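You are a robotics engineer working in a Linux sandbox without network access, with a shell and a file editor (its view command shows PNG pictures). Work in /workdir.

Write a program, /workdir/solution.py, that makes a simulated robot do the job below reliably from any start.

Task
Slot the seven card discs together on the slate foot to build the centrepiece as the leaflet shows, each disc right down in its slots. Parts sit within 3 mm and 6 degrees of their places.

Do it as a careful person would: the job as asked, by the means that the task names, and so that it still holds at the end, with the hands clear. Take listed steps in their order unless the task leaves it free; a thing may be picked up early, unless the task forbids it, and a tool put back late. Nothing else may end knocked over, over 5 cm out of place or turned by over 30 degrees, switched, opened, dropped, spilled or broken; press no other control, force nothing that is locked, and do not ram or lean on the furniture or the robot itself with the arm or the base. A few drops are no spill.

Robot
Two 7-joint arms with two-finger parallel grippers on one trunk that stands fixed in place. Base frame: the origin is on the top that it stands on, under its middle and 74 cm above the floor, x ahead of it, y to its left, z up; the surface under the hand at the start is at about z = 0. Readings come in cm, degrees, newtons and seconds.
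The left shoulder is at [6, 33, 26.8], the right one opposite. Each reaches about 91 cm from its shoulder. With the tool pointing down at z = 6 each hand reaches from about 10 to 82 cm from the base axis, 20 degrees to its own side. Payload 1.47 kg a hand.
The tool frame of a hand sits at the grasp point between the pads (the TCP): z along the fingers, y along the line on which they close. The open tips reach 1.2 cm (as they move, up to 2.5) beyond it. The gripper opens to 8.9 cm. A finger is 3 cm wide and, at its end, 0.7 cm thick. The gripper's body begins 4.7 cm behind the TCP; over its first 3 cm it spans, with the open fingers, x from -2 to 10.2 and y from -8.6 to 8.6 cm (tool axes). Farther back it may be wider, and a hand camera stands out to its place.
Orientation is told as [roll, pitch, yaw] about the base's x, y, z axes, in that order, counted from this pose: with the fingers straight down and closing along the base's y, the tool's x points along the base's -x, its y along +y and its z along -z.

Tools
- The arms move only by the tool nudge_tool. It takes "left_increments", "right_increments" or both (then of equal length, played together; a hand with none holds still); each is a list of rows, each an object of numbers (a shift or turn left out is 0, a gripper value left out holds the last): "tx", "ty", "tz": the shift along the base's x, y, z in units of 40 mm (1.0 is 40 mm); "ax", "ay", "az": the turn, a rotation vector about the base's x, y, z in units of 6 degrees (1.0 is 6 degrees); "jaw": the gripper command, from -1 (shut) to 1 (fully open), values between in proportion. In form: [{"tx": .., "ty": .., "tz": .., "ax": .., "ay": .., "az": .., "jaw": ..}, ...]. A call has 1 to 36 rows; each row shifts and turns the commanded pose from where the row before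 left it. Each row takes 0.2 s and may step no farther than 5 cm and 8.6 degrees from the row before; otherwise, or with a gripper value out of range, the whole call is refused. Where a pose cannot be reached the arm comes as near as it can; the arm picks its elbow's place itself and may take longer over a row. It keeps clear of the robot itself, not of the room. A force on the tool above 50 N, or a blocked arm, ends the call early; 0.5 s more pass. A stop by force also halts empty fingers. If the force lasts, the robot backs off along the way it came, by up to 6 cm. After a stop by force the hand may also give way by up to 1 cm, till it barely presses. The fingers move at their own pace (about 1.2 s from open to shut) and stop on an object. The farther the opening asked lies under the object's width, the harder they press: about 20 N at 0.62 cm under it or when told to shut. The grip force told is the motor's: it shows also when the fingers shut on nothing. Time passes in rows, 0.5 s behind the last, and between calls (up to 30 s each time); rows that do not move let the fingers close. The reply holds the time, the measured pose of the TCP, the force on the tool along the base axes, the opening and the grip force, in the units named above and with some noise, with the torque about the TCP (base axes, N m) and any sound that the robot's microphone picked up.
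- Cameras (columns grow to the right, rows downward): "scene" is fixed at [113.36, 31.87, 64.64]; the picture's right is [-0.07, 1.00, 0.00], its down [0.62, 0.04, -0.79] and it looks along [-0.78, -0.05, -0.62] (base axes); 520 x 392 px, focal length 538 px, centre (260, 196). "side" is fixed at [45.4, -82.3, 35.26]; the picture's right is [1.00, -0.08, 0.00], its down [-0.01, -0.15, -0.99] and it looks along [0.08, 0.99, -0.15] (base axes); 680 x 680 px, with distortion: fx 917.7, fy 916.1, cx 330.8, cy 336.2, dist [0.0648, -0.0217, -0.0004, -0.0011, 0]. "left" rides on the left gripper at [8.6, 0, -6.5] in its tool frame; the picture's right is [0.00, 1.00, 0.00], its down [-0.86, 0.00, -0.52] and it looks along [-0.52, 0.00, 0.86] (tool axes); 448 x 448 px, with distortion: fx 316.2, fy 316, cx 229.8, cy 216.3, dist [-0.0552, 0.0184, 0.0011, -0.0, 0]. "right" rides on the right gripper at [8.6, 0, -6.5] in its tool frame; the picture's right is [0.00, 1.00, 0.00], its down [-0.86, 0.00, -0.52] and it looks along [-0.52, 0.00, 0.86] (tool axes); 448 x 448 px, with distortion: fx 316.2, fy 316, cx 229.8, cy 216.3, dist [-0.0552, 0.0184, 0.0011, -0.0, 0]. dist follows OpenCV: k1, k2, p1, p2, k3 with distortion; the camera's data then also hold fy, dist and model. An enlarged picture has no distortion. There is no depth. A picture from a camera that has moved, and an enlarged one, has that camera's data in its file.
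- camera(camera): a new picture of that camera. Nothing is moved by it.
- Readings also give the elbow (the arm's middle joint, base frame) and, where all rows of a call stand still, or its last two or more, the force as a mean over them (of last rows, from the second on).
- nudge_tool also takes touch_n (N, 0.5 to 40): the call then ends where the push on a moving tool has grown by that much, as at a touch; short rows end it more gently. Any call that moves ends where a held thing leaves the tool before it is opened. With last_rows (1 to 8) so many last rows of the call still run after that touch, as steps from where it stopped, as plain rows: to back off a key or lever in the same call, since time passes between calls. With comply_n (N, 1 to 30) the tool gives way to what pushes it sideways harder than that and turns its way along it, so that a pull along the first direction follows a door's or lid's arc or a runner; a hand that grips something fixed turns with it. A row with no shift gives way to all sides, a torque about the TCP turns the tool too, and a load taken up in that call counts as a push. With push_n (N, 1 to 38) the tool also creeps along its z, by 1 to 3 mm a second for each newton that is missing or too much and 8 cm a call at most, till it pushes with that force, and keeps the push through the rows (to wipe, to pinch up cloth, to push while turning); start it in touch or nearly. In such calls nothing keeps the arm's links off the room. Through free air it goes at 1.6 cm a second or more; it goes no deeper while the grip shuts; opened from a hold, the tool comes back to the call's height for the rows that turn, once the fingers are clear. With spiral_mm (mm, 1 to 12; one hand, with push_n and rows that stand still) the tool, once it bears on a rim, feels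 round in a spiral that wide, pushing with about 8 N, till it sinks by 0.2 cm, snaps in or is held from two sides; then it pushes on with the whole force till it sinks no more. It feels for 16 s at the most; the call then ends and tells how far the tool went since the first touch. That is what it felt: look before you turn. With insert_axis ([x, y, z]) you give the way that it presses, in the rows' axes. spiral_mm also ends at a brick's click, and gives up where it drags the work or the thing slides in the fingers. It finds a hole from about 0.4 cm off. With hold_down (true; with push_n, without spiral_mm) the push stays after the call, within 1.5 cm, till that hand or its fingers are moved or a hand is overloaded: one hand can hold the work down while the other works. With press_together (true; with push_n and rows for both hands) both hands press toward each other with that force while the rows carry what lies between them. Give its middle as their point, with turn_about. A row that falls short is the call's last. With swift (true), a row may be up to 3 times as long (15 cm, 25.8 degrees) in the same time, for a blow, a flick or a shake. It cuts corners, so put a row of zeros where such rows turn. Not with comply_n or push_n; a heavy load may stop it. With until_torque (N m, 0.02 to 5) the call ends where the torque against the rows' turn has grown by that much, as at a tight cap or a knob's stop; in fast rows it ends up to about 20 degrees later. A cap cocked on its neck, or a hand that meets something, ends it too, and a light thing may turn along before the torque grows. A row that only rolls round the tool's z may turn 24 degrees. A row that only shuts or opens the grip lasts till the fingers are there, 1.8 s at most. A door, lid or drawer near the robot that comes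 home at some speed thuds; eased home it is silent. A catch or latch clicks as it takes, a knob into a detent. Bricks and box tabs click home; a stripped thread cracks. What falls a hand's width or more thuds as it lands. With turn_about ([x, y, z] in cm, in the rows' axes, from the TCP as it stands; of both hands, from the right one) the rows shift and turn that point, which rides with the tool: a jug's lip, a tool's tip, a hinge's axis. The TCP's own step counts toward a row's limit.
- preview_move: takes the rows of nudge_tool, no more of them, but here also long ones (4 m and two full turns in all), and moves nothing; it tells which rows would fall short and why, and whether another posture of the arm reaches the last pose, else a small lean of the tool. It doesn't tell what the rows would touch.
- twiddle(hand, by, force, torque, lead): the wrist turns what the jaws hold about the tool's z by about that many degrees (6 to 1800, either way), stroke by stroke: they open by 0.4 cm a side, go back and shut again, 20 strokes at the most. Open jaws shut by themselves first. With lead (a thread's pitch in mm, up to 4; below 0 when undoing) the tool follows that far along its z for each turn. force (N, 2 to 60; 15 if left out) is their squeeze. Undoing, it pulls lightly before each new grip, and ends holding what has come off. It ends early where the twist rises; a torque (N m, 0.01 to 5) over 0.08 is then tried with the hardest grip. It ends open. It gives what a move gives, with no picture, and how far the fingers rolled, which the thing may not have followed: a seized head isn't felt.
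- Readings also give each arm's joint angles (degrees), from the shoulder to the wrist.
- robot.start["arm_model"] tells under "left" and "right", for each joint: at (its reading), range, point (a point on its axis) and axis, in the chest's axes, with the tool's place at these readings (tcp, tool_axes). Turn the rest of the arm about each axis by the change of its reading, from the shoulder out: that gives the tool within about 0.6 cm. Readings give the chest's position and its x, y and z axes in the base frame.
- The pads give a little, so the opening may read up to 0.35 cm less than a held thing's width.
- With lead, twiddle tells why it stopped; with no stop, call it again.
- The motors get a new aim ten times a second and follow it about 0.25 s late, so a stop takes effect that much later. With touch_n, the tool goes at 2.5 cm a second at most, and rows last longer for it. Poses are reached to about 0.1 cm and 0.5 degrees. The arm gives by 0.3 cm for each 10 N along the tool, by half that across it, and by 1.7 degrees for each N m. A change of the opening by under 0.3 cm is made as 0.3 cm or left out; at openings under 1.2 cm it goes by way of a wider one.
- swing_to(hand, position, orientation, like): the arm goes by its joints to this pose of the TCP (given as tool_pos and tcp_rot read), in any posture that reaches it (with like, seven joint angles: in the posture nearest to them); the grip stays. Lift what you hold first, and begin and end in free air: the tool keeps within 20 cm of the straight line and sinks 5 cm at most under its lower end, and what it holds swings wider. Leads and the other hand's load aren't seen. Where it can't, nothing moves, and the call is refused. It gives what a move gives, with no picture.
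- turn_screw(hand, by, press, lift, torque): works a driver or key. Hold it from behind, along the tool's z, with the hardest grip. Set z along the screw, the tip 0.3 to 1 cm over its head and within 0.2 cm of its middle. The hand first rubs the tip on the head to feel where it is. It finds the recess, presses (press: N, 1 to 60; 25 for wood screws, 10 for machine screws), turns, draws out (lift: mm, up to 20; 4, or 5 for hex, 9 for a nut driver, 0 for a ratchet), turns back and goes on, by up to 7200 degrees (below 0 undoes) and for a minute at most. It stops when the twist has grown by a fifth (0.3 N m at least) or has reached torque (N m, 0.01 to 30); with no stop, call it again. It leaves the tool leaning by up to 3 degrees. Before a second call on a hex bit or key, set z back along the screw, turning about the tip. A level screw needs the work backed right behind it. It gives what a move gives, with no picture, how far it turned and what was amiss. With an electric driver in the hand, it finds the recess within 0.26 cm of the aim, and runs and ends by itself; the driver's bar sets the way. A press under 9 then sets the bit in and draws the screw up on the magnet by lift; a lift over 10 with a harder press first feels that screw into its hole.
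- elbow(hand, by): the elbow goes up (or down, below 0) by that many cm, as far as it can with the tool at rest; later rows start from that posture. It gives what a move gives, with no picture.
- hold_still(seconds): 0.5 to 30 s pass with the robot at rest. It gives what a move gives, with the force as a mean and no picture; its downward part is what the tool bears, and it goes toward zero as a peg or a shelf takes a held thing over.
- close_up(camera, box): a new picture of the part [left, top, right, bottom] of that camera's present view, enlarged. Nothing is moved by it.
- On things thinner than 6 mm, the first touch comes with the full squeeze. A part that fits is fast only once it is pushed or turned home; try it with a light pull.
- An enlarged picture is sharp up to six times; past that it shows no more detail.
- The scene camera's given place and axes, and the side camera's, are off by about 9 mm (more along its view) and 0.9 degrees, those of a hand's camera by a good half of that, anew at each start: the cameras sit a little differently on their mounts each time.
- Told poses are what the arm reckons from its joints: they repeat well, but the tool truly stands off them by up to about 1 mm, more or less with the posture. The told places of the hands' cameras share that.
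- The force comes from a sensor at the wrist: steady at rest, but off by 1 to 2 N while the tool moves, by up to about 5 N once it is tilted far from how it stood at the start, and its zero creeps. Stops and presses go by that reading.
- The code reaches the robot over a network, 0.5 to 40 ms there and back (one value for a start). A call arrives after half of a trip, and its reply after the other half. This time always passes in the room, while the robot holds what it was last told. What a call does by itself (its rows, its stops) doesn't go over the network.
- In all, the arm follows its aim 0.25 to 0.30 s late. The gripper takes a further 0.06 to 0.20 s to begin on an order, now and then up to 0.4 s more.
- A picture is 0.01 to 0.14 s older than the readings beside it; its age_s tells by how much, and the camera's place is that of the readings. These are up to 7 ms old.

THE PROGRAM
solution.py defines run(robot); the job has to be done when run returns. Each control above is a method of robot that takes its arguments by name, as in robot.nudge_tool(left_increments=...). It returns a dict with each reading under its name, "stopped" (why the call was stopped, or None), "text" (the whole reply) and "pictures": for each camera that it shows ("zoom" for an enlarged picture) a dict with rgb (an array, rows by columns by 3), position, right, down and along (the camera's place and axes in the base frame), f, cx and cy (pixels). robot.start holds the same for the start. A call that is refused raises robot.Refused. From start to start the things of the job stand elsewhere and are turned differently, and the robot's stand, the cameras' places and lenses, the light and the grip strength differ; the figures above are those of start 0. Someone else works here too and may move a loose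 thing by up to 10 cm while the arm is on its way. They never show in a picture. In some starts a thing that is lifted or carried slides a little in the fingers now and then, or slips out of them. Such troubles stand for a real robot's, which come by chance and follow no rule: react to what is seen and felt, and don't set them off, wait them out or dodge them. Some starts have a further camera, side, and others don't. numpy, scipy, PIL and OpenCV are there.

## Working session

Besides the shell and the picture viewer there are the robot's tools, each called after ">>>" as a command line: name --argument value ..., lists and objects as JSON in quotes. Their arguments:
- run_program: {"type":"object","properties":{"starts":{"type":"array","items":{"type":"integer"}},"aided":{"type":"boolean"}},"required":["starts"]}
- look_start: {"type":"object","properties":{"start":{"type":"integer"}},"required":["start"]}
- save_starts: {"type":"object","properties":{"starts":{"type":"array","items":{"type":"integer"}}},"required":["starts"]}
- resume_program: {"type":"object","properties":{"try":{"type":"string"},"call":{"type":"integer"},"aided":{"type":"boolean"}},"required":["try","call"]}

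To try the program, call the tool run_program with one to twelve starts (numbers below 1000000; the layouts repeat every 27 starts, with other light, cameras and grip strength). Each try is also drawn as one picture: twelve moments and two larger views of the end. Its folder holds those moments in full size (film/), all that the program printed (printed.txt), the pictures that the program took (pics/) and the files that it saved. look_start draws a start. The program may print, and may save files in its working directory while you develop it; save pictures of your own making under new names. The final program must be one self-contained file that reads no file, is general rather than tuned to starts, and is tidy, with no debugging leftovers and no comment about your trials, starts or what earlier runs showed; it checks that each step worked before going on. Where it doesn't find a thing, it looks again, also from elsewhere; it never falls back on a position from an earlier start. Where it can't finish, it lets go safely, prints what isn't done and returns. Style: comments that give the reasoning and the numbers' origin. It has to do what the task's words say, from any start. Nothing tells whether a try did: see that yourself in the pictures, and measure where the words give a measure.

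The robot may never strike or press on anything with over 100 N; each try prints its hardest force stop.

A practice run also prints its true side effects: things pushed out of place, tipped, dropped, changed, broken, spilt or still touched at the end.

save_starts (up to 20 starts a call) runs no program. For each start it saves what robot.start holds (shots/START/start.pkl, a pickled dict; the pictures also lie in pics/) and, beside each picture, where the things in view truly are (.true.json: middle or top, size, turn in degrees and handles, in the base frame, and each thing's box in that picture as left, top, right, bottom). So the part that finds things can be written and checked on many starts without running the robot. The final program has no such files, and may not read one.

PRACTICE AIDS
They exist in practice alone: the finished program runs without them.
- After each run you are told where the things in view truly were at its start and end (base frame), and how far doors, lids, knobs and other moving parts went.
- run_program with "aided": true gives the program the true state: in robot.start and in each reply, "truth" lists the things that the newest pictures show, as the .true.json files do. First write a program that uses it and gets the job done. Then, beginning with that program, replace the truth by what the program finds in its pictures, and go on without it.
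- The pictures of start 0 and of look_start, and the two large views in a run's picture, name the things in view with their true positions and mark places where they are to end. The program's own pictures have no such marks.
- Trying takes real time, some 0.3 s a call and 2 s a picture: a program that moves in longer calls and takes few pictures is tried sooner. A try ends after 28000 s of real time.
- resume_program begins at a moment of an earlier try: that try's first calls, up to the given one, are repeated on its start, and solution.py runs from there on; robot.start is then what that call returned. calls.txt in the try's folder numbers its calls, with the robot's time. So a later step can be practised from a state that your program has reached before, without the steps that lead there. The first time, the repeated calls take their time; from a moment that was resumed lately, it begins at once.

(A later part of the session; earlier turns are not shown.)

```bash
cd /workdir && sed -n 251,704p src/j_job.py
```

```text
        if min(entry[0] for entry in rounds) > 110:
            rounds += [(effort(rack, ahead), rack, ahead) for rack in self.racks for ahead in range(0, 360, 20)]
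        _, thing, ahead = min(rounds, key=lambda entry: entry[0])
        for more, height, aside in ROUND:
            body.visit([(abs(turned) / 4 + abs(up) + abs(shift) + 2 * back, hand,
                         stance(thing, ahead + more + turned, height + up, aside + shift, back))
                        for turned, up, shift, back in itertools.product((0, -25, 25), (0, 8, -6), (0, -6, 6), (0, 8, 16))])
            view = body.look(hand, corners(grown(thing.outline(), 2)))
            # The camera may sit 1.5 off along its view, and half as much across it.
            T, fit = locate(thing, thing.T, [view], (2, 2, 1.8, 5))
            if fit.support() < thing.least_support:
                body.failed.append((hand, body.tool(hand)))
                raise Missing(thing)
            fit = Fit([view], lambda x: thing.laid_out(T @ twist(x)), (0.3, 0.3, 0.5, 2, 2, 2)).refine()
            views.append((view.camera, T @ twist(fit.x)))
        level, middle = pose(*thing.T[:2, 3], 0, angles(thing.T)[0]), pose(z=thing.top() - 2)

        def misses(x):
            """x: the thing's pose as this arm reckons it, and the camera's error."""
            found = [inv(level @ middle @ twist(x[:6])) @ camera @ twist(x[6:]) @ inv(camera) @ seen @ middle
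                     for camera, seen in views]
            # A degree counts as a mm.  Upright views cannot tell the camera's height from the table's, which is 0.
            return np.r_[np.ravel([[*D[:3, 3], *(rotvec(D) / 10)] for D in found]), x[2], x[3:5] / 50, x[6:] / 100]

        solution = least_squares(misses, np.zeros(12))
        print("calibration", hand, solution.x, np.abs(solution.fun).max().round(3))  #D
        if np.abs(solution.fun).max() > 0.15:
            raise Missing(thing)
        body.camera_errors[hand] = twist(solution.x[6:])
        thing.T = level @ pose(*solution.x[:2], 0, solution.x[5])

    # Picking a disc up

    def choose(self, discs, routes):
        """The handiest of the (thing, disc, pose), and the hold to take it in: (thing, hold, stroke), or None."""
        body, options = self.body, []
        for thing, disc, T in discs:
            for (penalty, place), hand in itertools.product(list(grips(T, body.hindrances(disc))), HANDS):
                hold = Hold(hand, disc, place)
                options.append((penalty + self.reluctance(hand) + routes.cost(hold), thing, hold, T))
        best, choice = np.inf, None
        for cost, thing, hold, T in sorted(options, key=lambda option: option[0]):
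            if cost >= best:
                break
            stroke = routes.planners[hold.hand].stroke(T @ inv(hold.place), hold.opening, body.hindrances(hold.disc), STANDOFF)
            if cost + stroke.cost < best:
                best, choice = cost + stroke.cost, (thing, hold, stroke)
        if choice: print("choose", round(best, 1), choice[0].name, choice[1].hand, "rim" * choice[1].by_rim, "tilt", round(tilt(choice[2].work)), "route", round(routes.cost(choice[1]), 1))  #D
        return choice

    def measure(self, thing, disc, views, spread):
        """Fit a disc that is about to be taken to the pictures, and note where it is; tells whether it is there."""
        T, fit = free_fit(disc.plate, thing.T @ disc.place, views, spread, self.body.plates(disc), search=True)
        debug("measure", fit, T, (fit.x, round(fit.slot_support(), 2)))  #D
        # A loose disc may also have been spun since it was last seen.
        there = fit.least_support() > 0.55 and (thing in self.racks or fit.slot_support() > 0.45)
        if there:
            disc.place = inv(thing.T) @ levelled(T)
        return there

    def take(self, thing, hold, stroke, then=()):
        """Close the fingers on a disc; tells whether it has, as a close look may show it to be of another colour."""
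        body, hand, disc, colour = self.body, hold.hand, hold.disc, hold.disc.colour
        self.trying = hand, stroke.work
        self.calibrate(hand)
        # Seen by its face, a disc shows where it is in its plane and how it is spun.
        T = thing.T @ disc.place
        views = [self.regard(T, [hand], around(T, 3), without=disc, near=stroke.at_far)[1]]
        trouble = Astray(disc, T[:3, 3], "is not where it was")
        if thing in self.racks:
            found, fit = locate(thing, thing.T, views, (1.5, 1.5, 0.2, 4))
            if fit.support() > thing.least_support:
                thing.T = found
            else:
                trouble = Missing(thing)
        if not self.measure(thing, disc, views, (0.4, 0.4, 0.3, 3, 4, 3)):
            raise trouble
        if thing in self.racks:
            self.note_card(views[0], thing, disc)
            self.sort_cards()
            if disc.colour != colour:
                return False
        T, middle = thing.T @ disc.place, hold.place[:3, 3]
        stroke = body.planner(hand, alone=True).stroke(T @ inv(hold.place), hold.opening, body.hindrances(disc), STANDOFF)
        body.jaws(hand, hold.opening)
        body.begin(hand, stroke, then)
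        # From just before it, it shows where the fingers have to go, and that it is still there.
        body.reach(hand, stroke.near, middle)
        views.append(body.look(hand, around(T, 1.0)))
        if not self.measure(thing, disc, views, (0.15, 0.15, 0.1, 1, 2, 1)):
            raise Trouble(f"the {colour} disc has moved")
        T = thing.T @ disc.place
        body.reach(hand, T @ inv(hold.place), middle)
        if hold.by_rim:
            body.move(hand, body.tool(hand) @ pose(z=DEPTH - tip_reach(hold.width) + middle[2]), step=0.2, touch_n=3)
        body.pinch(hold)
        thing.remove(disc)
        if isinstance(thing, Stray):
            body.things.remove(thing)
        body.load = Hold(hand, disc, inv(body.tool(hand)) @ T).squared()
        return True

    def fetch(self):
        """Pick up a disc of the colour that is next; a loose one goes first, as it may be in the others' way."""
        body, colour = self.body, LEVELS[len(self.tower.discs())]
        discs = [(thing, disc, levelled(thing.T @ disc.place)) for thing in body.known() if thing is not self.tower
                 for disc in thing.discs() if disc.colour == colour]
        loose, routes = [entry for entry in discs if isinstance(entry[0], Stray)], Routes(body, self.tower)
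        choice = self.choose(loose, routes)
        if not choice and any(self.prop_up(*entry, routes) or self.shift(*entry[1:], routes) for entry in loose):
            return
        choice = choice or self.choose([entry for entry in discs if entry[0] in self.racks], routes)
        if not choice:
            raise Missing((loose or discs)[0][0], f"offers no hold for the next step ({colour})")
        thing, hold, stroke = choice
        # The other hand's camera too is measured before the disc is in the air, if that hand may do the seating.
        taker = other(hold.hand)
        if routes.passes_on(hold) and min(routes.direct(taker, hold.disc, spin) for spin in range(150, 211, 15)) < np.inf:
            self.calibrate(taker)
        seating = routes.seating(hold)[1]
        if self.take(thing, hold, stroke, [seating.at_far, seating.at_work] if seating else []):
            self.lift_off()

    def lift_off(self):
        """Raise the disc that has just been taken; one that lies partly under something is first drawn out."""
        body, load = self.body, self.body.load
        tool, solids, spheres = body.tool(load.hand), body.solids(), with_disc(load)

        def merit(shift):
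            path = [pose(*shift[:2], rise) @ tool for rise in np.arange(0.6, 16, 0.4)] + [pose(*shift[:2] / 2, 0.4) @ tool]
            return min(room(path, spheres, solids), 0) - np.linalg.norm(shift) / 100

        shifts = [np.zeros(2)] + [length * xy for length in (1.5, 3) for xy in ring(1, 12)[:, ::2] if load.by_rim]
        shift = pose(*max(shifts, key=merit))
        body.move(load.hand, pose(z=0.4 if shift[:2, 3].any() else 2) @ shift @ tool, touch_n=15)
        body.withdraw()

    def prop_up(self, stray, disc, T, routes):
        """Lean a disc that lies flat on the table on the edge of a rack or of the foot; tells whether there was a way.

        On the table the very ends of the fingers only just get hold of its rim, so it is kept low;
        once it leans they can reach well past the rim.
        """
        if T[2, 3] > 0.5:
            return False
        body, place = self.body, pose(z=tip_reach(2 * RADIUS) - THICK / 2, lean=90)
        solids, spheres = body.hindrances(disc), with_disc(Hold(None, disc, place))
        best, choice, sequels = np.inf, None, {}
        ledges = [ledge for thing in body.known() for ledge in thing.ledges()]
        for penalty, path in sorted(proppings(T, ledges), key=lambda option: option[0]):
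            if penalty >= best:
                break
            # The poses at the two ends rule most ways out, and are quickly checked.
            if room(path[::len(path) - 1], spheres, solids) < -0.15 or room(glide(*path)[2:], spheres, solids) < 0.1:
                continue
            # A ledge is of use only if the disc can be taken from it.
            spot = tuple(path[-1][:2, 3].round(1))
            if spot not in sequels:
                sequel = self.choose([(stray, disc, pose(z=-0.3) @ path[-1] @ place)], routes)
                sequels[spot] = sequel[2].cost if sequel else np.inf
            for hand, planner in routes.planners.items() if sequels[spot] < np.inf else ():
                stroke = planner.stroke(path[0], RIM_GAP, solids, STANDOFF)
                if stroke.cost == np.inf:
                    continue
                more, there = planner.posture(path[-1], stroke.at_work, at_work=True)
                cost = penalty + stroke.cost + more + sequels[spot] + self.reluctance(hand)
                if cost < best:
                    best, choice = cost, (hand, stroke, path, there)
        if choice is None:
            return False
        hand, stroke, path, there = choice
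        print("prop", round(best, 1), hand, path[0][:3, 3], path[-1][:3, 3], len(path))  #D
        self.take(stray, Hold(hand, disc, inv(path[0]) @ T), stroke, [there])
        body.lift(hand, 0.3)
        for tool in path[1:]:
            body.move(hand, tool)
        T = pose(z=-0.3) @ body.tool(hand) @ body.let_go().place
        body.things.append(Stray(disc, T[:3, 3], T))
        return True

    def shift(self, disc, T, routes):
        """Move a disc that no hold gets at towards free table, with shut fingertips; tells whether there was a way."""
        body, best, choice = self.body, np.inf, None
        solids, shut, table = body.hindrances(disc), hand_balls(0), ConvexHull(body.table)

        def cramp(spot):
            """A disc is best left with room for the open fingers and the palm, and far from the table's edge."""
            low, high = distance(np.array([(*spot, 1), (*spot, 7)]), solids)
            return 10 * max(6 - low, 0) + 5 * max(10 - high, 0) + 20 * max(outside(spot, table) + 10, 0)

        ways = shiftings(T, body.solids(disc) + body.bases, cramp)
        for penalty, presses, start, way in sorted(ways, key=lambda option: option[0]):
            if penalty >= best:
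                break
            end = pose(*way) @ start
            # Pressing fingers may follow the disc right down to the table, and the rest of the hand with them.
            low = pose(z=-presses * (1 + min(T[2, 3], FOOT_TOP)))
            if (room([start, end], shut, solids) < 0.15 or room(glide(start, end), shut, solids) < 0.15
                    or room(glide(low @ start, low @ end), shut[shut[:, 3] > 1.5], body.hindrances()) < 0.15):
                continue
            for hand, planner in routes.planners.items():
                stroke = planner.stroke(start, 0, body.hindrances(), STANDOFF)
                leaving = planner.stroke(end, 0, solids, STANDOFF) if penalty + stroke.cost < best else Stroke()
                cost = penalty + stroke.cost + leaving.cost
                if cost < best and np.abs(leaving.at_work - stroke.at_work).max() < 45:
                    best, choice = cost, (hand, stroke, presses, way, leaving.at_work)
        if choice is None:
            return False
        hand, stroke, presses, way, there = choice
        print("shift", round(best, 1), hand, "press" * presses, stroke.work[:3, 3], "tilt", round(tilt(stroke.work)), way)  #D
        body.failed.append((hand, stroke.work))     # should the disc stay where it is, another way is tried next
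        body.jaws(hand, 0)
        body.begin(hand, stroke, [there])
        blocked = body.move(hand, stroke.near, touch_n=3) or body.move(hand, stroke.work, touch_n=3)
        if not presses and not blocked:
            body.move(hand, pose(*way) @ body.tool(hand), touch_n=3)
        elif presses and body.lift(hand, -2.5, step=0.2, touch_n=3):
            body.move(hand, pose(*way) @ body.tool(hand), step=0.3, push_n=4, insert_axis=[0, 0, -1])
        body.move(hand, body.tool(hand) @ pose(z=-STANDOFF))
        body.withdraw()
        body.jaws(hand, GAP)
        raise Astray(disc, T[:3, 3] + 0.7 * way, "had to be shifted")

    # Bringing it to its seat

    def deliver(self):
        """Seat the disc that is being carried, or pass it to the other hand if that gets it there more surely."""
        body, routes = self.body, Routes(self.body, self.tower)
        if body.load.by_rim:
            self.look_at_load()
        cost, stroke, seat, same = routes.seating(body.load)
        if cost < HANDOVER or cost < routes.indirect(body.load):
            body.load.place = body.load.place @ same
            self.trying = body.load.hand, stroke.work
            self.calibrate(body.load.hand)
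            self.insert(seat, stroke)
        else:
            self.hand_over(*routes.meeting(body.load))

    def look_at_load(self, also=np.zeros((0, 3))):
        """Measure how the disc sits in the fingers; returns the picture, which takes in some other points too."""
        body, load = self.body, self.body.load
        tool = body.tool(load.hand)
        # Of a disc held by its faces the camera sees the rim on its own side.
        strip = carry(tool, load.place[:3, 3] + [(1.6, 0, -3.2), (RADIUS, 0, 1.5)])
        view = body.look(load.hand, np.vstack([around(tool @ load.place, 0.7) if load.by_rim else strip, also]))
        if load.hand in body.camera_errors:
            body.load = in_fingers(view, load, body.tool(load.hand))
        return view

    def views_across(self, cameras=(), also=np.zeros((0, 3)), near=None):
        """Pictures of the face of a disc that is held by its faces: by the other hand, then by these fixed cameras."""
        body, load = self.body, self.body.load
        T = body.tool(load.hand) @ load.place
        points = np.vstack([around(T, 2), around(pose(z=-2) @ T, 2), also])
        with contextlib.suppress(NoWay):
            yield self.regard(T, [other(load.hand)], points, near=near)[1]
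        for camera in cameras:
            if abs(facing(body.lenses[camera], T)) > 0.35:
                yield body.look(camera, around(pose(z=-2) @ T, 5.5))

    def look_across(self, seat, cameras=()):
        """Measure, over its seat, where the disc has slid to in the fingers; tells whether it could be made out."""
        body, tower = self.body, self.tower
        bearers = np.vstack([around(tower.T @ part.place, 1) for part in tower.bearers(seat)])
        for view in self.views_across(cameras, bearers):
            # With the tower in the same picture, the camera's errors drop out.
            tool = body.tool(body.load.hand)
            hiders = fingers(tool, THICK) + [(body.load.disc.plate, tool @ body.load.place)]
            found, fit = locate(tower, tower.T, [view], (2.5, 2.5, 2.5, 2), hiders)
            view.camera = tower.T @ inv(found) @ view.camera
            seen = in_plane(view, body.load, tool, body.plates()) if fit.support() > tower.least_support else None
            if seen:
                body.load = seen
                return True
        return False

    def hand_over(self, hold, postures):
        body, giver, taker = self.body, self.body.load.hand, hold.hand
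        (there, back), (_, ready) = postures
        body.jaws(taker, GAP + 0.6)
        body.go(giver, there, [back])
        body.exits[giver] = body.tool(giver)
        # It is the same place on the disc that is taken, however the disc has slid meanwhile.
        if not body.load.by_rim and taker in body.camera_errors:
            for view in self.views_across(near=ready):
                body.load = in_plane(view, body.load, body.tool(giver), []) or body.load
        body.swing(taker, ready)
        body.exits[taker] = body.tool(taker)
        if body.load.by_rim:
            self.look_at_load()
        T = body.tool(giver) @ body.load.place
        if apart(T @ inv(hold.place), body.tool(taker)) > 25:
            raise Trouble(f"the {hold.disc.colour} disc has turned in the fingers")
        body.move(taker, T @ inv(hold.place) @ pose(z=-STANDOFF - 1), touch_n=8)
        body.reach(taker, T @ inv(hold.place), hold.place[:3, 3])
        body.pinch(hold)
        body.exits = {giver: body.tool(giver) @ pose(z=-12)}
        opening, body.load = body.load.opening + 1, Hold(taker, hold.disc, inv(body.tool(taker)) @ T).squared()
        body.jaws(giver, opening)
        body.withdraw()
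        body.jaws(giver, GAP)

    def aim(self, seat, spread):
        """Measure the tower and the held disc against each other, along and across its plane; returns where the seat is."""
        body, tower = self.body, self.tower
        tops = np.vstack([around(tower.T @ part.place, 0.3) for part in tower.bearers(seat)])
        view = self.look_at_load(tops[tops[:, 2] > tops[:, 2].mean() - 1])
        held = [(body.load.disc.plate, body.tool(body.load.hand) @ body.load.place)]
        found, fit = locate(tower, tower.T, [view], (spread, spread, 0.05, 3 * spread), held + body.strays())
        if fit.support() < tower.least_support:
            raise Missing(tower)
        tower.T = found
        self.look_across(seat)
        print("   aimed", body.load.place[:3, 3], round(body.load.spin(), 1))  #D
        return tower.T @ seat

    def miss(self, berth):
        """How far the mouths of the carried disc's slots are from where they belong, in the berth's frame."""
        load = self.body.load
        return carry(inv(berth) @ self.body.tool(load.hand) @ load.place, MOUTHS) - MOUTHS

    def lower(self, berth, touch):
        """Line the disc up over a berth and go down until it touches; tells whether that was at the height of the berth."""
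        body, hand = self.body, self.body.load.hand
        goal = berth @ inv(body.load.place)
        body.settle(hand, pose(z=body.tool(hand)[2, 3] - goal[2, 3]) @ goal, carry(body.load.place, MOUTHS))
        # The arm gives by about 0.15 before the touch is felt, so it is sent well past that.
        touched = body.move(hand, pose(z=-0.45) @ goal, touch_n=touch)
        print("   lowered", bool(touched), (body.tool(hand) - goal)[:3, 3], body.readings[hand + "_ft_force"])  #D
        if not touched and self.miss(berth)[2] > HOME:
            raise NoWay(f"the {hand} arm falls short of the seat")
        return -0.3 < self.miss(berth)[2] < HOME

    def insert(self, seat, stroke):
        body, hand = self.body, self.body.load.hand
        fixed = [camera for camera in body.lenses if camera not in HANDS]
        body.begin(hand, stroke)
        berth = self.aim(seat, 1.5)
        # The flares forgive 0.15 either way; later tries are a little firmer, and that much to each side.
        for aside, touch in ((0, 4), (0, 6), (0.15, 6), (-0.15, 6)):
            if body.move(hand, pose(z=HOVER) @ berth @ inv(body.load.place), touch_n=4):
                body.lift(hand, 1.0)        # it has slid down in the fingers
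            berth = self.aim(seat, 0.25)
            home = self.lower(berth @ pose(aside), touch)
            # If the hand stops at another height, the disc is beside its slots or else has just slid in the fingers.
            if home or (self.look_across(seat, fixed) and np.abs(self.miss(berth)).max() < HOME):
                self.tower.put_on(body.let_go().disc, seat)
                self.stalls = 0
                return
            print("   across", round(self.miss(berth)[2], 2))  #D
            body.lift(hand, HOVER - self.miss(berth)[2])
        raise Trouble(f"the {body.load.disc.colour} disc does not go into its slots")

    def set_down(self):
        """Put the disc that is being carried on a free spot of the table, between the tower and the robot."""
        body, load = self.body, self.body.load
        planner, solids = body.planner(load.hand, alone=True), body.hindrances()
        lowest = max(carry(load.place, ring(RADIUS, 36))[:, 2].max(), tip_reach(load.width))
        anchors = [thing.T[:2, 3] for thing in (self.tower, *self.racks)] + [arm.shoulder[:2] for arm in body.arms.values()]
        spots = np.insert(RANDOM.dirichlet(np.ones(len(anchors)), 300) @ anchors, 2, 0, axis=1)
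        merits = np.minimum(distance(spots, solids), 12) - np.linalg.norm(spots - self.tower.T[:3, 3], axis=1) / 10
        strokes = [planner.stroke(viewpoint(spot, yaw, lowest + 0.5), load.opening, solids)
                   for spot in spots[np.argsort(-merits)[:60:6]] for yaw in range(0, 360, 60)]
        stroke = min(strokes, key=lambda stroke: stroke.cost)
        body.begin(load.hand, stroke)
        body.move(load.hand, pose(z=-1.5) @ stroke.work, touch_n=3)
        body.let_go()
        body.withdraw()
        raise Astray(load.disc, stroke.work[:3, 3], "was set down")

    def check(self, disc):
        """See that a disc is right down in its slots; a second picture, from another side, has to bear out a doubt."""
        body, tower, views, trouble = self.body, self.tower, [], Missing(self.tower)
        for _ in range(2):
            seat = tower.T @ disc.place
            views.append(self.regard(seat, HANDS, around(seat, 3), views, disc)[1])
            found, fit = locate(tower, tower.T, views[-1:], (0.6, 0.6, 0.05, 2), body.strays())
            if fit.support() < tower.least_support:
                continue
            tower.T, seat = found, found @ disc.place
            T, fit = free_fit(disc.plate, seat, views[-1:], (0.15, 0.05, 0.5, 1, 2, 1), body.plates(disc), search=True)
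            print("CHECK", disc.colour, (inv(seat) @ T)[:3, 3], rotvec(inv(seat) @ T), round(fit.support(), 2), round(fit.slot_support(), 2))  #D
            if fit.support() > 0.65 and seated(disc, inv(seat) @ T):
                tower.remove(disc)
                return tower.parts.append(disc)
            trouble = Astray(disc, seat[:3, 3], "is not right down in its slots")
        raise trouble

    # The whole job

    def step(self):
        """Do the next thing; returns False when nothing is left to do."""
        self.trying = None
        self.body.withdraw()
        if any(not isinstance(thing, Stray) for thing in self.lost):
            self.survey()
        elif self.body.load and self.stalls >= STALLS:
            self.stalls = 0
            self.set_down()
        elif self.body.load:
            self.deliver()
        elif self.lost:
            self.seek(self.lost[0])
        elif self.tower.unchecked():
            self.check(self.tower.unchecked()[0])
        elif self.tower.free_seats():
            print("=====", LEVELS[len(self.tower.discs())], self.body.readings["time"])  #D
            self.fetch()
        else:
            return False
        return True

    def take_in(self, trouble):
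        """Bring what is known of the things into line with a step that failed."""
        body = self.body
        # Only the leaflet stands tall enough to be in a swing's way, if it has been moved.
        thing = self.leaflet if isinstance(trouble, Bump) else trouble.thing if isinstance(trouble, Missing) else None
        if thing and thing not in self.lost:
            self.lost.append(thing)
        self.stalls = self.stalls + 1 if body.load else 0
        if self.trying and not isinstance(trouble, (Bump, Missing, Astray)):
            body.failed.append(self.trying)
        if isinstance(trouble, Astray):
            for thing in body.things:
                thing.remove(trouble.disc)
            body.things = [thing for thing in body.things if thing.parts] + [Stray(trouble.disc, trouble.near)]
            self.lost.append(body.things[-1])

    def build(self):
        for _ in range(SETBACKS):
            try:
                while self.step():
                    pass
                print("DONE", self.body.readings["time"])  #D
                return print("All seven discs are down in their slots.")
            except Exception as trouble:        # a refused call or a fit that breaks down is a failed step like any other
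                print("Setback:", trouble)
                self.take_in(trouble)
        self.give_up()

    def give_up(self):
        """Put down whatever is in the fingers, and say what is left to do."""
        for _ in range(3):          # each try draws new spots to put it on
            with contextlib.suppress(Trouble, self.body.robot.Refused):
                self.body.withdraw()
                if self.body.load:
                    self.set_down()
        left = LEVELS[len(self.tower.discs()) - len(self.tower.unchecked()):]
        print("Not done: these discs are not in their slots:", ", ".join(left))


def run(robot):
    Job(robot).build()
```

```bash
cd /workdir && cat dev/tail.py; cat dev/ed.py; grep -n "Setback\|=====\|choose\|prop\|shift" runs/041_start4/full.txt | head -60
```

```text
# ---- development only
import pickle, traceback, os, time
np.set_printoptions(precision=2, suppress=True, linewidth=170, legacy='1.25')
SHOTS = []
VERBOSE = os.environ.get('DRAW') or os.environ.get('V')
_print = print
LOG = []
def print(*a):
    line = ' '.join(str(x) for x in a); LOG.append(line)
    if VERBOSE or line.startswith(('Setback', 'DONE', 'Not', 'Trace', 'calls', 'DEV')): _print(line[:2500 if line.startswith('Trace') else 200])
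def draw(view,parts,others=(),scale=1.5):
    im=cv2.resize(view.rgb[:,:,::-1],None,fx=scale,fy=scale,interpolation=cv2.INTER_CUBIC)
    for i,(plate,T) in enumerate(parts):
        pts,n=view.edges(plate,T,[*parts[:i],*parts[i+1:],*others])
        px=view.project(carry(T,pts)); o,w=view.nearest_edge(px,n,2)
        for p,oo,ww in zip(px,o,w):
            cv2.circle(im,tuple(np.rint(((p+0.5)*scale-0.5)*8).astype(int)),7,(0,255,0) if ww>0.1 and abs(oo)<1.3 else (0,0,255),-1,cv2.LINE_AA,3)
    return im
def debug(tag, fit, T, more=""):
    n=len(SHOTS); SHOTS.append(tag)
    print(f"[{n}]", tag, T[:3, 3], np.round(angles(T), 1), "support", [round(float(fit.support(view=k)), 2) for k in range(len(fit.views))], len(fit.weights), more)
    if os.environ.get('DRAW'):
        im=np.hstack([cv2.resize(draw(v, fit.parts(fit.x), fit.others),(672,672)) for v in fit.views])
        cv2.putText(im,f"{n} {tag}",(5,22),0,0.8,(0,255,255),2)
        cv2.imwrite(f"/workdir/view/dbg_{n:03d}.jpg", im)
def debug_trace(trace, T):
    n=len(SHOTS); SHOTS.append('trace'); print(f"[{n}] trace")
    if os.environ.get('DRAW'):
        g=cv2.cvtColor(((trace.gain+1)*127).astype(np.uint8),cv2.COLOR_GRAY2BGR)
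        for p in trace.view.project(carry(T, ring(RADIUS, 60))): cv2.circle(g,tuple(np.clip(np.rint(p),-99,999).astype(int)),1,(0,0,255),-1)
        im=cv2.resize(np.hstack([trace.view.rgb[:,:,::-1],g]),(1344,672)); cv2.putText(im,f"{n} trace",(5,22),0,0.8,(0,255,255),2)
        cv2.imwrite(f"/workdir/view/dbg_{n:03d}.jpg", im)
class Recorder:
    def __init__(s, robot):
        s.robot, s.start, s.Refused, s.log = robot, robot.start, robot.Refused, []
    def __getattr__(s, name):
        def call(**k):
            try:
                r = getattr(s.robot, name)(**k)
            except s.Refused as e:
                s.log.append((name, k, str(e))); print("   REFUSED", name, e); raise
            q = dict(r); q['pictures'] = {c: {a: b for a, b in p.items() if a != 'rgb'} for c, p in r.get('pictures', {}).items()}
            s.log.append((name, k, q))
            if r.get('stopped') and not k.get('touch_n'): print("   STOPPED", len(s.log), name, r['stopped'])
            if name == 'swing_to':
                d = np.array(r[k['hand'] + '_joint angles']) - k['like']
                if np.abs(d).max() > 12: print("   swing off", len(s.log), np.round(k['like']), d.round())
            return r
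        return call
_run = run
def run(robot):
    rec = Recorder(robot); t0 = time.process_time()
    _take_in = Job.take_in
    def take_in(self, trouble):
        if not isinstance(trouble, Trouble): print(traceback.format_exc())
        print("DEV at call", len(rec.log), self.body.readings['time']); _take_in(self, trouble)
    Job.take_in = take_in
    if DROPS: install_drops(rec)
    try:
        resume(rec).build() if RESTORE else _run(rec)
    except Exception:
        print(traceback.format_exc())
    finally:
        st = dict(robot.start); st['pictures'] = {c: {a: b for a, b in p.items() if a != 'rgb'} for c, p in st['pictures'].items()}
        pickle.dump((st, rec.log), open('log.pkl', 'wb'))
        print("calls", len(rec.log), "cpu", round(time.process_time() - t0))
        open('full.txt', 'w').write('\n'.join(LOG) + '\n')
DROPS = RESTORE = False
def resume(rec):
    import base64, zlib
    st, s = pickle.loads(zlib.decompress(base64.b64decode(RESTORE))); now = rec.start; rec.start = st
    job = Job(rec); b = job.body; b.readings.update(now); b.table = s['table']; b.camera_errors = s['errors']; job.lost = []
    for h in HANDS: b.arms[h].cover(GAP)
    for kind, name, T, discs in s['things']:
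        if kind == 'Stray':
            t = Stray(Part(DISC[discs[0][0]], None, discs[0][0]), T[:3, 3], T); t.parts[0].place = discs[0][1]; b.things.append(t); continue
        t = next(t for t in b.things if t.name == name); t.T = T
        for x in t.discs(): t.remove(x)
        t.parts += [Part(DISC[c], p, c) for c, p in discs]
        for x in t.discs(): job.looks[x] = [{c: 100 * (c != x.colour) for c in CARDS}]
    goal, step = len(job.tower.discs()) + 1, job.step
    job.step = lambda: (len(job.tower.discs()) < goal or job.tower.unchecked()) and step()
    return job
def install_drops(rec):
    rng = np.random.default_rng(int(abs(hash(rec.start['pictures']['scene']['rgb'].sum())) % 2**31))
    state = {'mode': None, 'done': []}
    def drop(body, hand):
        _print("DEV drop", state['mode'], body.load.disc.colour, (body.tool(hand) @ body.load.place)[:3, 3], "call", len(rec.log)); LOG.append("DEV drop " + state['mode'])
        state['mode'] = None
        rec.nudge_tool(**{hand + "_increments": [{"jaw": 2 * 0.9 / 8.9 - 1}]})
        body.call("nudge_tool", **{hand + "_increments": [{"jaw": -1.0}]})
    _lift_off, _swing, _lower = Job.lift_off, Body.swing, Job.lower
    def lift_off(self):
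        load = self.body.load
        if load.disc not in state['done'] and not load.by_rim:
            state['done'].append(load.disc); state['mode'] = rng.choice(DROPS)
        if state['mode'] == 'rack':
            self.body.move(load.hand, pose(*rng.normal(0, 0.15, 2), rng.uniform(2.5, 8)) @ self.body.tool(load.hand)); drop(self.body, load.hand)
        _lift_off(self)
    def swing(self, hand, goal):
        if state['mode'] == 'swing' and self.load and self.load.hand == hand:
            q = self.planner(hand).way(self.joints(hand), goal)[0]
            q = self.joints(hand) + (q - self.joints(hand)) * rng.uniform(0.2, 0.85)
            _swing(self, hand, q); drop(self, hand)
        _swing(self, hand, goal)
    def lower(self, berth, touch):
        if state['mode'] == 'tower':
            self.body.move(self.body.load.hand, pose(*rng.normal(0, 0.3, 2), rng.uniform(0, 4)) @ self.body.tool(self.body.load.hand)); drop(self.body, self.body.load.hand)
        return _lower(self, berth, touch)
    Job.lift_off, Body.swing, Job.lower = lift_off, swing, lower
def sub(f,a,b):
    f='/workdir/src/'+f; s=open(f).read(); assert s.count(a)==1,(f,a,s.count(a)); open(f,'w').write(s.replace(a,b))
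21:===== pink 29.4
22:choose 18.4 rack for 4 right  tilt 0 route 3.1
34:Setback: a pink disc has slipped out of the fingers
45:===== pink 77.5
46:choose 6.4 loose pink disc right  tilt 0 route 3.1
50:Setback: a pink disc has slipped out of the fingers
60:===== pink 115.5
61:choose 77.9 loose pink disc right rim tilt 2 route 53.6
88:===== pink 224.0
89:choose 7.7 rack for 3 left  tilt 0 route 4.2
95:Setback: a pink disc has slipped out of the fingers
105:===== pink 262.1
106:shift 62.3 left  [44.86 41.98  3.79] tilt 21 [9.53 5.5  0.  ]
107:Setback: a pink disc had to be shifted
117:===== pink 296.5
118:choose 138.0 loose pink disc left rim tilt 2 route 116.2
119:choose 138.5 loose pink disc left rim tilt 2 route 116.2
120:prop 21.2 left [57.51 45.97  2.15] [58.05 42.88  3.09] 3
124:Setback: a pink disc has slipped out of the fingers
134:===== pink 329.7
135:choose 138.0 loose pink disc left rim tilt 2 route 116.2
136:choose 138.5 loose pink disc left rim tilt 2 route 116.2
137:prop 21.0 left [57.52 45.78  2.15] [58.05 42.88  3.09] 3
141:Setback: a pink disc has slipped out of the fingers
151:===== pink 366.0
152:choose 138.0 loose pink disc left rim tilt 2 route 116.2
153:choose 138.5 loose pink disc left rim tilt 2 route 116.2
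154:prop 19.4 left [58.61 44.08  2.15] [58.05 42.88  3.09] 3
158:Setback: a pink disc has slipped out of the fingers
168:===== pink 404.8
169:choose 138.0 loose pink disc left rim tilt 2 route 116.2
170:choose 138.5 loose pink disc left rim tilt 2 route 116.2
171:prop 19.5 left [58.82 43.74  2.15] [58.05 42.88  3.09] 3
175:Setback: a pink disc has slipped out of the fingers
185:===== pink 445.2
186:choose 138.0 loose pink disc left rim tilt 2 route 116.2
187:choose 138.5 loose pink disc left rim tilt 2 route 116.2
188:prop 19.6 left [58.79 43.73  2.15] [58.05 42.88  3.09] 3
192:Setback: a pink disc has slipped out of the fingers
202:===== pink 482.5
203:choose 138.0 loose pink disc left rim tilt 2 route 116.2
204:choose 138.5 loose pink disc left rim tilt 2 route 116.2
205:prop 19.5 left [58.66 43.87  2.15] [58.05 42.88  3.09] 3
209:Setback: a pink disc has slipped out of the fingers
219:===== pink 520.9
220:choose 138.0 loose pink disc left rim tilt 2 route 116.2
221:choose 138.5 loose pink disc left rim tilt 2 route 116.2
222:prop 19.4 left [58.5  44.16  2.15] [58.05 42.88  3.09] 3
226:Setback: a pink disc has slipped out of the fingers
236:===== pink 563.6
237:choose 138.0 loose pink disc left rim tilt 2 route 116.2
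238:choose 138.5 loose pink disc left rim tilt 2 route 116.2
239:prop 20.3 left [58.5  44.19  2.15] [58.05 42.88  3.09] 3
244:Setback: the fingers did not close on the pink disc
246:===== pink 592.0
247:choose 148.0 loose pink disc left rim tilt 2 route 116.2
248:choose 148.5 loose pink disc left rim tilt 2 route 116.2
249:choose 147.7 loose pink disc left rim tilt 2 route 116.2
250:prop 59.6 left [58.53 44.2   2.15] [58.05 42.88  3.09] 3
254:Setback: a pink disc has slipped out of the fingers
```

```bash
cd /workdir && cat src/g_find.py; cat dev/x_wedge.py
```

```text
# ---------------------------------------------------------------- finding things by their colours

# Each material's ln(red / green), ln(green / blue) and ln(green), less those of the teal table top
# in the same picture, and their scatter; measured over many cameras and lights.
PAINTS = {"table": ((0.04, 0.00, 0.0), (0.05, 0.035, 0.4)),
          "wood": ((0.49, 0.29, 0.0), (0.08, 0.10, 0.25)),
          "slate": ((0.27, -0.03, -0.35), (0.04, 0.03, 0.22)),
          "brass": ((0.48, 0.75, -0.7), (0.08, 0.18, 0.5)),
          "paper": ((0.31, 0.06, 0.4), (0.05, 0.04, 0.3)),
          "pink": ((0.60, 0.09, -0.1), (0.05, 0.05, 0.3)),
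          "grey": ((0.32, 0.06, 0.25), (0.05, 0.06, 0.3)),
          "green": ((0.05, 0.30, 0.1), (0.05, 0.06, 0.3)),
          "gold": ((0.45, 0.58, 0.2), (0.06, 0.08, 0.3))}
CARDS = ("pink", "grey", "green", "gold")


def tint(rgb):
    red, green, blue = np.moveaxis(np.log(np.asarray(rgb, np.float32) + 4), -1, 0)
    return np.stack([red - green, green - blue, green], axis=-1)


def unlikeness(tints, paint):
    middle, scatter = PAINTS[paint]
    return np.sum(((tints - middle) / scatter) ** 2, axis=-1)


def table_tint(view):
    """The tint of the table: that of the most teal fifth of the open pixels that are not nearly black."""
    tints = tint(cv2.GaussianBlur(view.rgb, (0, 0), 0.8))[view.open >= view.open.max()]
    tints = tints[tints[:, 2] >= min(3.5, np.median(tints[:, 2]))]
    redness = tints[:, 0] - 0.6 * tints[:, 1]
    # The limits are the table's under the strongest colour casts, in case little of it shows.
    return np.clip(np.median(tints[redness <= np.percentile(redness, 20)], 0), (-0.45, -0.22, 4.0), (-0.17, 0.06, 5.2))


def balanced(view):
    return tint(cv2.GaussianBlur(view.rgb, (0, 0), 0.8)) - view.balance


def bare_table(view):
    """The mask of the pixels that surely show the table.

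    The sky in the window is of its hue but brighter, and its mirror image in the pane is dimmer and patchy.
    """
    tints = balanced(view)
    bare = (unlikeness(tints, "table") < 6.8) & (np.abs(tints[..., 2]) < 0.45)
    patches = cv2.connectedComponents(cv2.erode(bare.astype(np.uint8) * view.open, np.ones((9, 9))))[1]
    return (patches > 0) & (np.bincount(patches.ravel())[patches] > 1000)


def table_spots(view):
    """Places where a picture shows the table, drawn 6% towards the camera to allow for its errors."""
    rays, eye = view.rays(np.argwhere(bare_table(view))[::7, ::-1]), view.camera[:3, 3]
    rays = rays[rays[:, 2] < -0.3]
    return (eye - 0.94 * rays * eye[2] / rays[:, 2:])[:, :2]


class Glance:
    """A whole picture, sorted by material."""

    def __init__(self, view):
        self.view, tints = view, balanced(view)
        like = {paint: 1 / (1 + (unlikeness(tints, paint) / 9) ** 3) for paint in PAINTS}
        table, wood = like["table"], like["wood"]
        card = np.max([like[paint] for paint in CARDS], 0)
        dark = np.clip(3 * (cv2.blur(tints[..., 2], (61, 61)) - tints[..., 2]), 0, 1) * (1 - table)
        # The brown floor passes for wood or brass, but lies outside the table's outline.
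        top = cv2.erode((table > 0.7).astype(np.uint8) * view.open, np.ones((5, 5)))
        if top.any():
            cv2.fillConvexPoly(top, cv2.convexHull(cv2.findNonZero(top)), 1)
        top = cv2.dilate(top, np.ones((9, 9)))
        # What each kind of spot gains or loses by what is seen there.  Bare table round a thing
        # proves little by itself, so it gains little.
        gains = {"table": 1.3 * table - 0.8,
                 "board": top * np.maximum(2 * wood, 0.9 * card) - table - 0.6,
                 "card": 1.2 * np.maximum(card, wood) - table - 0.5,
                 "slate": 2 * top * np.maximum(like["slate"], like["brass"] / 2) - table - 0.7,
                 "brass": 3 * top * cv2.dilate(like["brass"], np.ones((5, 5))) - table - 1,
                 "paper": 1.5 * like["paper"] * (1 - dark) - 2 * table - 0.6,
                 "print": 3 * dark - 2 * table - 1}
        self.gains = {kind: (gain * view.open).astype(np.float32) for kind, gain in gains.items()}

    def score(self, spots, places):
        """How well a thing's spots fit this picture, for each of the places (x, y, yaw)."""
        view, total = self.view, np.zeros(len(places), np.float32)
        eye, axes = view.camera[:3, 3], view.camera[:3, :3].astype(np.float32)
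        turns = turn(2, places[:, 2]).astype(np.float32)
        away = (np.c_[places[:, :2], 0 * places[:, 0]] - eye).astype(np.float32)
        away_own = np.einsum("nji,nj->ni", turns, away)
        origin, to_camera = away @ axes, np.einsum("ji,njk->nik", axes, turns)
        for kind, point, normal in spots:
            q = origin + to_camera @ point
            pixels = (view.centre + view.f * q[:, :2] / np.maximum(q[:, 2:], 1e-3)).clip(0, view.size - 1).astype(int)
            square_on = -(away_own + point) @ normal / np.maximum(q[:, 2], 1e-3)
            total += self.gains[kind][pixels[:, 1], pixels[:, 0]] * np.clip(4 * square_on - 0.3, 0, 1)
        # A near picture counts for more than a far one.
        return total / len(spots) * np.minimum(view.f / np.linalg.norm(away, axis=1) / 6, 2)


def spots_of(thing):
    """Sample spots on and round a thing: (kind, point, the side from which it shows)."""
    up, spots = (0, 0, 1), []
    circle = turn(2, np.arange(15, 360, 30))[:, :, 0]
    if isinstance(thing, Leaflet):
        def panel(foot, x, s):
            slope = np.array([0, LEAFLET_RIDGE - foot, LEAFLET_TOP])
            return (x, foot, 0) + s * unit(slope), (0, np.sign(foot) * slope[2], abs(slope[1]))

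        spots += [("paper", *panel(LEAFLET_FRONT, x, s)) for x in (-20, -7, 7, 20) for s in (1, 13.5, 28.5)]
        spots += [("paper", *panel(LEAFLET_FRONT, x, 6.3)) for x in (-9, 4.5, 19.5)]
        spots += [("paper", *panel(LEAFLET_BACK, x, s)) for x in (-20, 0, 20) for s in (4, 25)]
        # The dark round plan at the lower right, and the foot drawn at the upper left.
        spots += [("print", *panel(LEAFLET_FRONT, 12.5 + 3.5 * x, 6.3 + 3.5 * s)) for x, s, _ in circle[::2]]
        spots += [("print", *panel(LEAFLET_FRONT, x, 18)) for x in (-17, -13)]
        spots += [("table", (x, LEAFLET_FRONT - 2, 0), (0, -1, 0.6)) for x in range(-20, 21, 8)]
        spots += [("table", (x, y, 0), (x, 0, 12)) for x in (-23.5, 23.5) for y in (-8, -2, 6)]
        spots += [("table", (x, LEAFLET_BACK + 2.5, 0), (0, 1, 0.3)) for x in (-16, 0, 16)]
    elif isinstance(thing, Rack):
        end = thing.length / 2
        spots += [("board", (x, y, RACK_TOP), up) for x in (-2.9, 0, 2.9) for y in np.linspace(0.7 - end, end - 0.7, 7)]
        spots += [("table", (x, y, 0), (x, 0, 2)) for x in (-5, 5) for y in np.linspace(1 - end, end - 1, 5)]
        spots += [("table", (x, side * (end + 1.8), 0), (0, side, 0.6)) for x in (-2.5, 0, 2.5) for side in (-1, 1)]
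    else:
        spots += [("slate", (5.2 * x, 5.2 * y, FOOT_TOP), (x, y, 1 if thing.discs() else 4)) for x, y, _ in circle]
        spots += [("table", (7.6 * x, 7.6 * y, 0), (x, y, 1)) for x, y, _ in circle]
        if len(thing.discs()) < 3:
            spots += [("brass", (x, y, FOOT_TOP + 1.5), up) for x in (-2.7, 0, 2.7) for y in PAIR]
    for disc, x, side in itertools.product(thing.discs(), (-2.2, 2.2), (-1, 1)):
        spots.append(("card", carry(disc.place, (x, 0, 1.2)), side * disc.place[:3, 1]))
    return [(kind, np.float32(point), np.float32(unit(np.array(side, float)))) for kind, point, side in spots]


def doubt(places, refuted):
    """How often a close look near each place has been in vain."""
    return sum(np.linalg.norm(places[:, :2] - T[:2, 3], axis=1) < 4 for T in refuted)


def likeliest(thing, glances, places, count=1, middle=None, refuted=()):
    """The best (score, pose) of a thing among the places (x, y, yaw), each polished, none close to another.

    Of places that no picture shows, those nearest to `middle` come first.
    """
    spots = spots_of(thing)

    def scores(some):
        total, doubts = sum(glance.score(spots, some) for glance in glances), doubt(some, refuted)
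        total = np.minimum(total, total * 0.4 ** doubts) - doubts / 4
        return total if middle is None else total - np.hypot(*(some[:, :2] - middle).T) / 2000

    found, rough = [], scores(places)
    while len(found) < count and len(places):
        starts = places[np.argsort(-rough)[:5]]
        for step in (1.0, 0.5):
            steps = np.array(list(itertools.product((-1, 0, 1), repeat=3))) * (step, step, 5 * step)
            starts = (starts[:, None] + steps).reshape(-1, 3)
            fine = scores(starts)
            starts = starts[np.argsort(-fine)[:5]]
        found.append((fine.max(), pose(*starts[0, :2], 0, starts[0, 2])))
        far = np.hypot(*(places[:, :2] - starts[0, :2]).T) > 8
        places, rough = places[far], rough[far]
    return sorted(found, key=lambda entry: -entry[0])


def places_in(low, high, step, yaws):
    return np.stack(np.meshgrid(np.arange(low[0], high[0], step), np.arange(low[1], high[1], step), yaws), -1).reshape(-1, 3)


class Trace:
    """Where a picture shows a card's colour that the known things do not account for: 1 if so, -1 if not."""

    def __init__(self, view, colour, things, table):
        self.view, tints = view, balanced(view)
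        unlike = {paint: unlikeness(tints, paint) for paint in PAINTS}
        # The floor beside the table is as brown as the racks, and the leaflet has discs printed on it.
        unlike["paper"] = unlike[colour]
        rival, covered = np.minimum(np.minimum(unlike["table"], unlike["wood"]), 36), np.zeros(view.open.shape, bool)
        for T, half, paint in (solid for thing in things for solid in thing.painted_solids()):
            mask = view.shadow(corners(grown([(T, half)], 0.2))) > 0
            rival, covered = np.where(mask, np.minimum(rival, unlike[paint]), rival), covered | mask
        gain = np.tanh((rival - unlike[colour]) / 6)
        # Walls pass for grey card and the floor for gold, so what shows beyond the table counts for nothing.
        rays, eye = view.rays(np.argwhere(np.ones(gain.shape))[:, ::-1]), view.camera[:3, 3]
        beyond = outside(eye - rays * eye[2] / np.minimum(rays[:, 2:], -0.01), ConvexHull(table)).reshape(gain.shape) > 1
        # Where a known thing shows, the disc may still lie behind it.
        self.gain = np.where(covered, np.maximum(gain, -0.1), gain) * view.open * ~beyond

    def guesses(self, count):
        """Middles and normals of discs that would cover some of the coloured pixels: flat ones, and others."""
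        weights = np.maximum(cv2.blur(self.gain, (7, 7)), 1e-2).ravel() ** 3
        rows, columns = np.unravel_index(RANDOM.choice(weights.size, count, p=weights / weights.sum()), self.gain.shape)
        rays = self.view.rays(np.c_[columns, rows])
        flat, eye = RANDOM.random(count) < 0.3, self.view.camera[:3, 3]
        heights = np.where(flat, THICK / 2, RANDOM.exponential(5, count))
        middles = eye + rays * ((heights - eye[2]) / np.minimum(rays[:, 2], -0.1))[:, None]
        return np.c_[middles, np.where(flat[:, None], (0, 0, 1), unit(RANDOM.normal(size=(count, 3))))]

    def mean(self, points):
        columns, rows = np.moveaxis(np.clip(self.view.project(points) + 0.5, 0, self.view.size - 1).astype(int), -1, 0)
        return self.gain[rows, columns].mean(1)

    def score(self, faces, middles, normals):
        """The gain over each disc's face, by the area that it takes up against a disc that lies flat below."""
        eye = self.view.camera[:3, 3]
        square_on = np.abs(np.sum(unit(eye - middles) * normals, 1)) + THICK / RADIUS
        # A patch that goes on all round the disc is too large to be it.
        halo = self.mean(middles[:, None] + ring(RADIUS + 1, 12)[:, ::2] @ self.view.camera[:3, :2].T)
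        return (self.mean(faces) - np.maximum(halo, 0)) * square_on * (eye[2] / np.maximum(eye[2] - middles[:, 2], 8)) ** 2


def likeliest_disc(traces, solids, near, refuted):
    """The (score, pose but for its spin) of the disc that best explains the traces, by breeding guesses."""
    face = np.vstack([ring(radius, count) for radius, count in ((1.3, 5), (2.4, 10), (3.2, 15))])

    def axes(normals):
        level = unit(np.cross(normals, (1e-3, 2e-3, 1)))
        return np.stack([level, normals, np.cross(level, normals)], axis=-1)

    def scores(guesses):
        middles, normals = guesses[:, :3], unit(guesses[:, 3:])
        offsets = np.einsum("nij,pj->npi", axes(normals), face)
        seen = sum(trace.score(middles[:, None] + offsets, middles, normals) for trace in traces)
        # It seldom rolls far from where it was lost.  And it has to rest on something, without being sunk into it.
        seen = np.minimum(seen, seen / (1 + np.hypot(*(middles - near)[:, :2].T) / 15))
        body = middles[:, None] + offsets * RADIUS / 3.2
        gap = np.minimum(body[..., 2], distance(body, solids)).min(1)
        return seen * 0.5 ** doubt(middles, refuted) - 0.1 * len(traces) * np.maximum(np.abs(gap) - 0.4, 0)

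    guesses = np.vstack([trace.guesses(2400 // len(traces)) for trace in traces])
    for size in np.geomspace(1.2, 0.1, 10):
        best = guesses[np.argsort(-scores(guesses))[:40]]
        steps = RANDOM.normal(size=(20, 40, 6)) * size * (1, 1, 0.6, 0.2, 0.2, 0.2)
        guesses = np.vstack([best, *(best + steps)])
    fine = scores(guesses)
    best, T = guesses[np.argmax(fine)], np.eye(4)
    T[:3] = np.c_[axes(unit(best[3:])), best[:3]]
    return fine.max(), T
import numpy as np, math
from scipy.spatial.transform import Rotation
def run(robot):
    h = 'right'; R = dict(robot.start)
    def call(n, **k):
        r = getattr(robot, n)(**k); R.update(r); return r
    def rows(rs, **k): return call('nudge_tool', **{h + '_increments': rs}, **k)
    def move(p, rot, step=2.5, rest=0, **k):
        d = np.array(p) - R[h + '_tool_pos']
        t = (rot * Rotation.from_euler('xyz', R[h + '_tcp_rot'], degrees=True).inv()).as_rotvec(degrees=True)
        n = max(1, math.ceil(np.linalg.norm(d) / step), math.ceil(np.linalg.norm(t) / 6))
        row = dict(zip(('tx', 'ty', 'tz', 'ax', 'ay', 'az'), (np.r_[d / 4, t / 6] / n).tolist()))
        return rows([row] * n + [{'tx': 0.0}] * rest, **k)
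    def w(tag, s=0.5):
        call('hold_still', seconds=s); print(tag, R['time'], R[h + '_tool_pos'], R[h + '_ft_force'], R[h + '_moment'], R[h + '_gripper_width'])
    p0 = np.array(R[h + '_tool_pos']); r0 = Rotation.from_euler('xyz', R[h + '_tcp_rot'], degrees=True)
    def about(axis, deg, depth, rise=0):
        piv = p0 + r0.apply((0, 0, -depth)); r = r0 * Rotation.from_euler(axis, deg, degrees=True)
        move(piv - r.apply((0, 0, -depth)) + (0, 0, rise), r, step=1)
    def test(tag):
        move(p0 + (0, 0, 1.5), r0); w(tag + ' up'); move(p0, r0)
    w('start'); w('start'); w('start')
    for k in MODE:
        if k == 'test': test('test')
        if k == 'spin':
            for d in (8, -8, 0): about('y', d, 2.7, 0.2); w(f'spin {d}')
        if k == 'lean':
            for d in (-6, 0): about('x', d, 5.5, 0.1); w(f'lean {d}')
        if k == 'lean+':
            for d in (6, 0): about('x', d, 5.5, 0.1); w(f'lean {d}')
        if k == 'hang':
            move(p0 + (0, 0, 1.0), r0)
            for _ in range(6): w('hang', 5)
    call('camera', camera=h)
```

```bash
cd /workdir && grep -n "Setback\|=====\|choose\|DEV\|stray" runs/041_start4/full.txt | sed -n '/^3[0-9][0-9]:\|^4[0-9][0-9]:/p' | cut -c1-200 | head -60; cat dev/calls.py dev/pic.py
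```

```text
300:DEV drop rack
301:Setback: a grey disc has slipped out of the fingers
302:DEV at call 545 809.2
310:[117] stray [32.41 14.21  4.23] [53.6 -2.2 -6.7] support [0.89, 0.9] 562 (array([-0.8 ,  0.59, -0.12]), 0.94)
311:===== grey 823.3
312:choose 9.9 loose grey disc right  tilt 7 route 3.3
317:Setback: the foot is not where it was
318:DEV at call 574 851.9
325:Setback: the foot is not where it was
326:DEV at call 589 867.8
333:Setback: the foot is not where it was
334:DEV at call 604 883.1
403:Setback: a grey disc has slipped out of the fingers
404:DEV at call 630 926.2
483:Setback: the foot was not found
484:DEV at call 671 998.4
"""python3 dev/calls.py RUN from to"""
import sys,pickle,glob,numpy as np
np.set_printoptions(precision=2,suppress=True,linewidth=200,legacy='1.25')
st,L=pickle.load(open(glob.glob(f'/workdir/runs/{sys.argv[1]}*')[0]+'/log.pkl','rb'))
a,b=int(sys.argv[2]),int(sys.argv[3])
for i,(n,k,r) in enumerate(L,1):
    if not a<=i<=b: continue
    if isinstance(r,str): print(i,n,'REFUSED',r[:200]); continue
    h=k.get('hand') or ('left' if 'left_increments' in k else 'right' if 'right_increments' in k else k.get('camera'))
    s=f"{i} {r.get('time')} {n} {h or ''} "
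    if n=='swing_to': s+=f"-> {np.array(k['position'])} like {np.round(k['like'])} "
    if n=='nudge_tool':
        rows=k[h+'_increments']; s+=f"d{np.array([4*sum(x.get(c,0) for x in rows) for c in ('tx','ty','tz')])} jaw{rows[0].get('jaw','')} "[:60]
    if h in('left','right') and h+'_tool_pos' in r: s+=f"at {r[h+'_tool_pos']} {r[h+'_tcp_rot']} w{r[h+'_gripper_width']} g{r[h+'_grip_force']} F{r[h+'_ft_force']} "
    if n=='swing_to': s+=str(np.round(r[h+'_joint angles']))
    print(s,(r.get('stopped') or '')[:90], r.get('heard') or '')
"""python3 dev/pic.py RUN call,call,... [cols] [size] -> view/a.jpg"""
import sys,pickle,glob,os,cv2,numpy as np
d=glob.glob(f'/workdir/runs/{sys.argv[1]}*')[0]
st,L=pickle.load(open(d+'/log.pkl','rb'))
files=iter(sorted((f for f in glob.glob(d+'/pics/*.png') if '/000_' not in f),key=lambda f:int(os.path.basename(f).split('_')[0])))
at={}
for i,(n,k,r) in enumerate(L,1):
    if isinstance(r,str): continue
    for c in r.get('pictures',{}): at[i]=next(files)
want=[]
for s in sys.argv[2].split(','):
    if '-' in s: a,b=map(int,s.split('-')); want+=[i for i in sorted(at) if a<=i<=b]
    else: want.append(int(s))
cols=int(sys.argv[3]) if len(sys.argv)>3 else 3; size=int(sys.argv[4]) if len(sys.argv)>4 else 450
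ims=[]
for i in want:
    im=cv2.imread(at[i]); s=size/max(im.shape[:2]); im=cv2.resize(im,None,fx=s,fy=s,interpolation=cv2.INTER_AREA)
    o=np.zeros((size,size,3),np.uint8); o[:im.shape[0],:im.shape[1]]=im[:size,:size]; cv2.putText(o,str(i),(5,20),0,0.7,(0,255,255),2); ims.append(o)
while len(ims)%cols: ims.append(np.zeros((size,size,3),np.uint8))
cv2.imwrite('/workdir/view/a.jpg',np.vstack([np.hstack(ims[k:k+cols]) for k in range(0,len(ims),cols)])); print(want)
```

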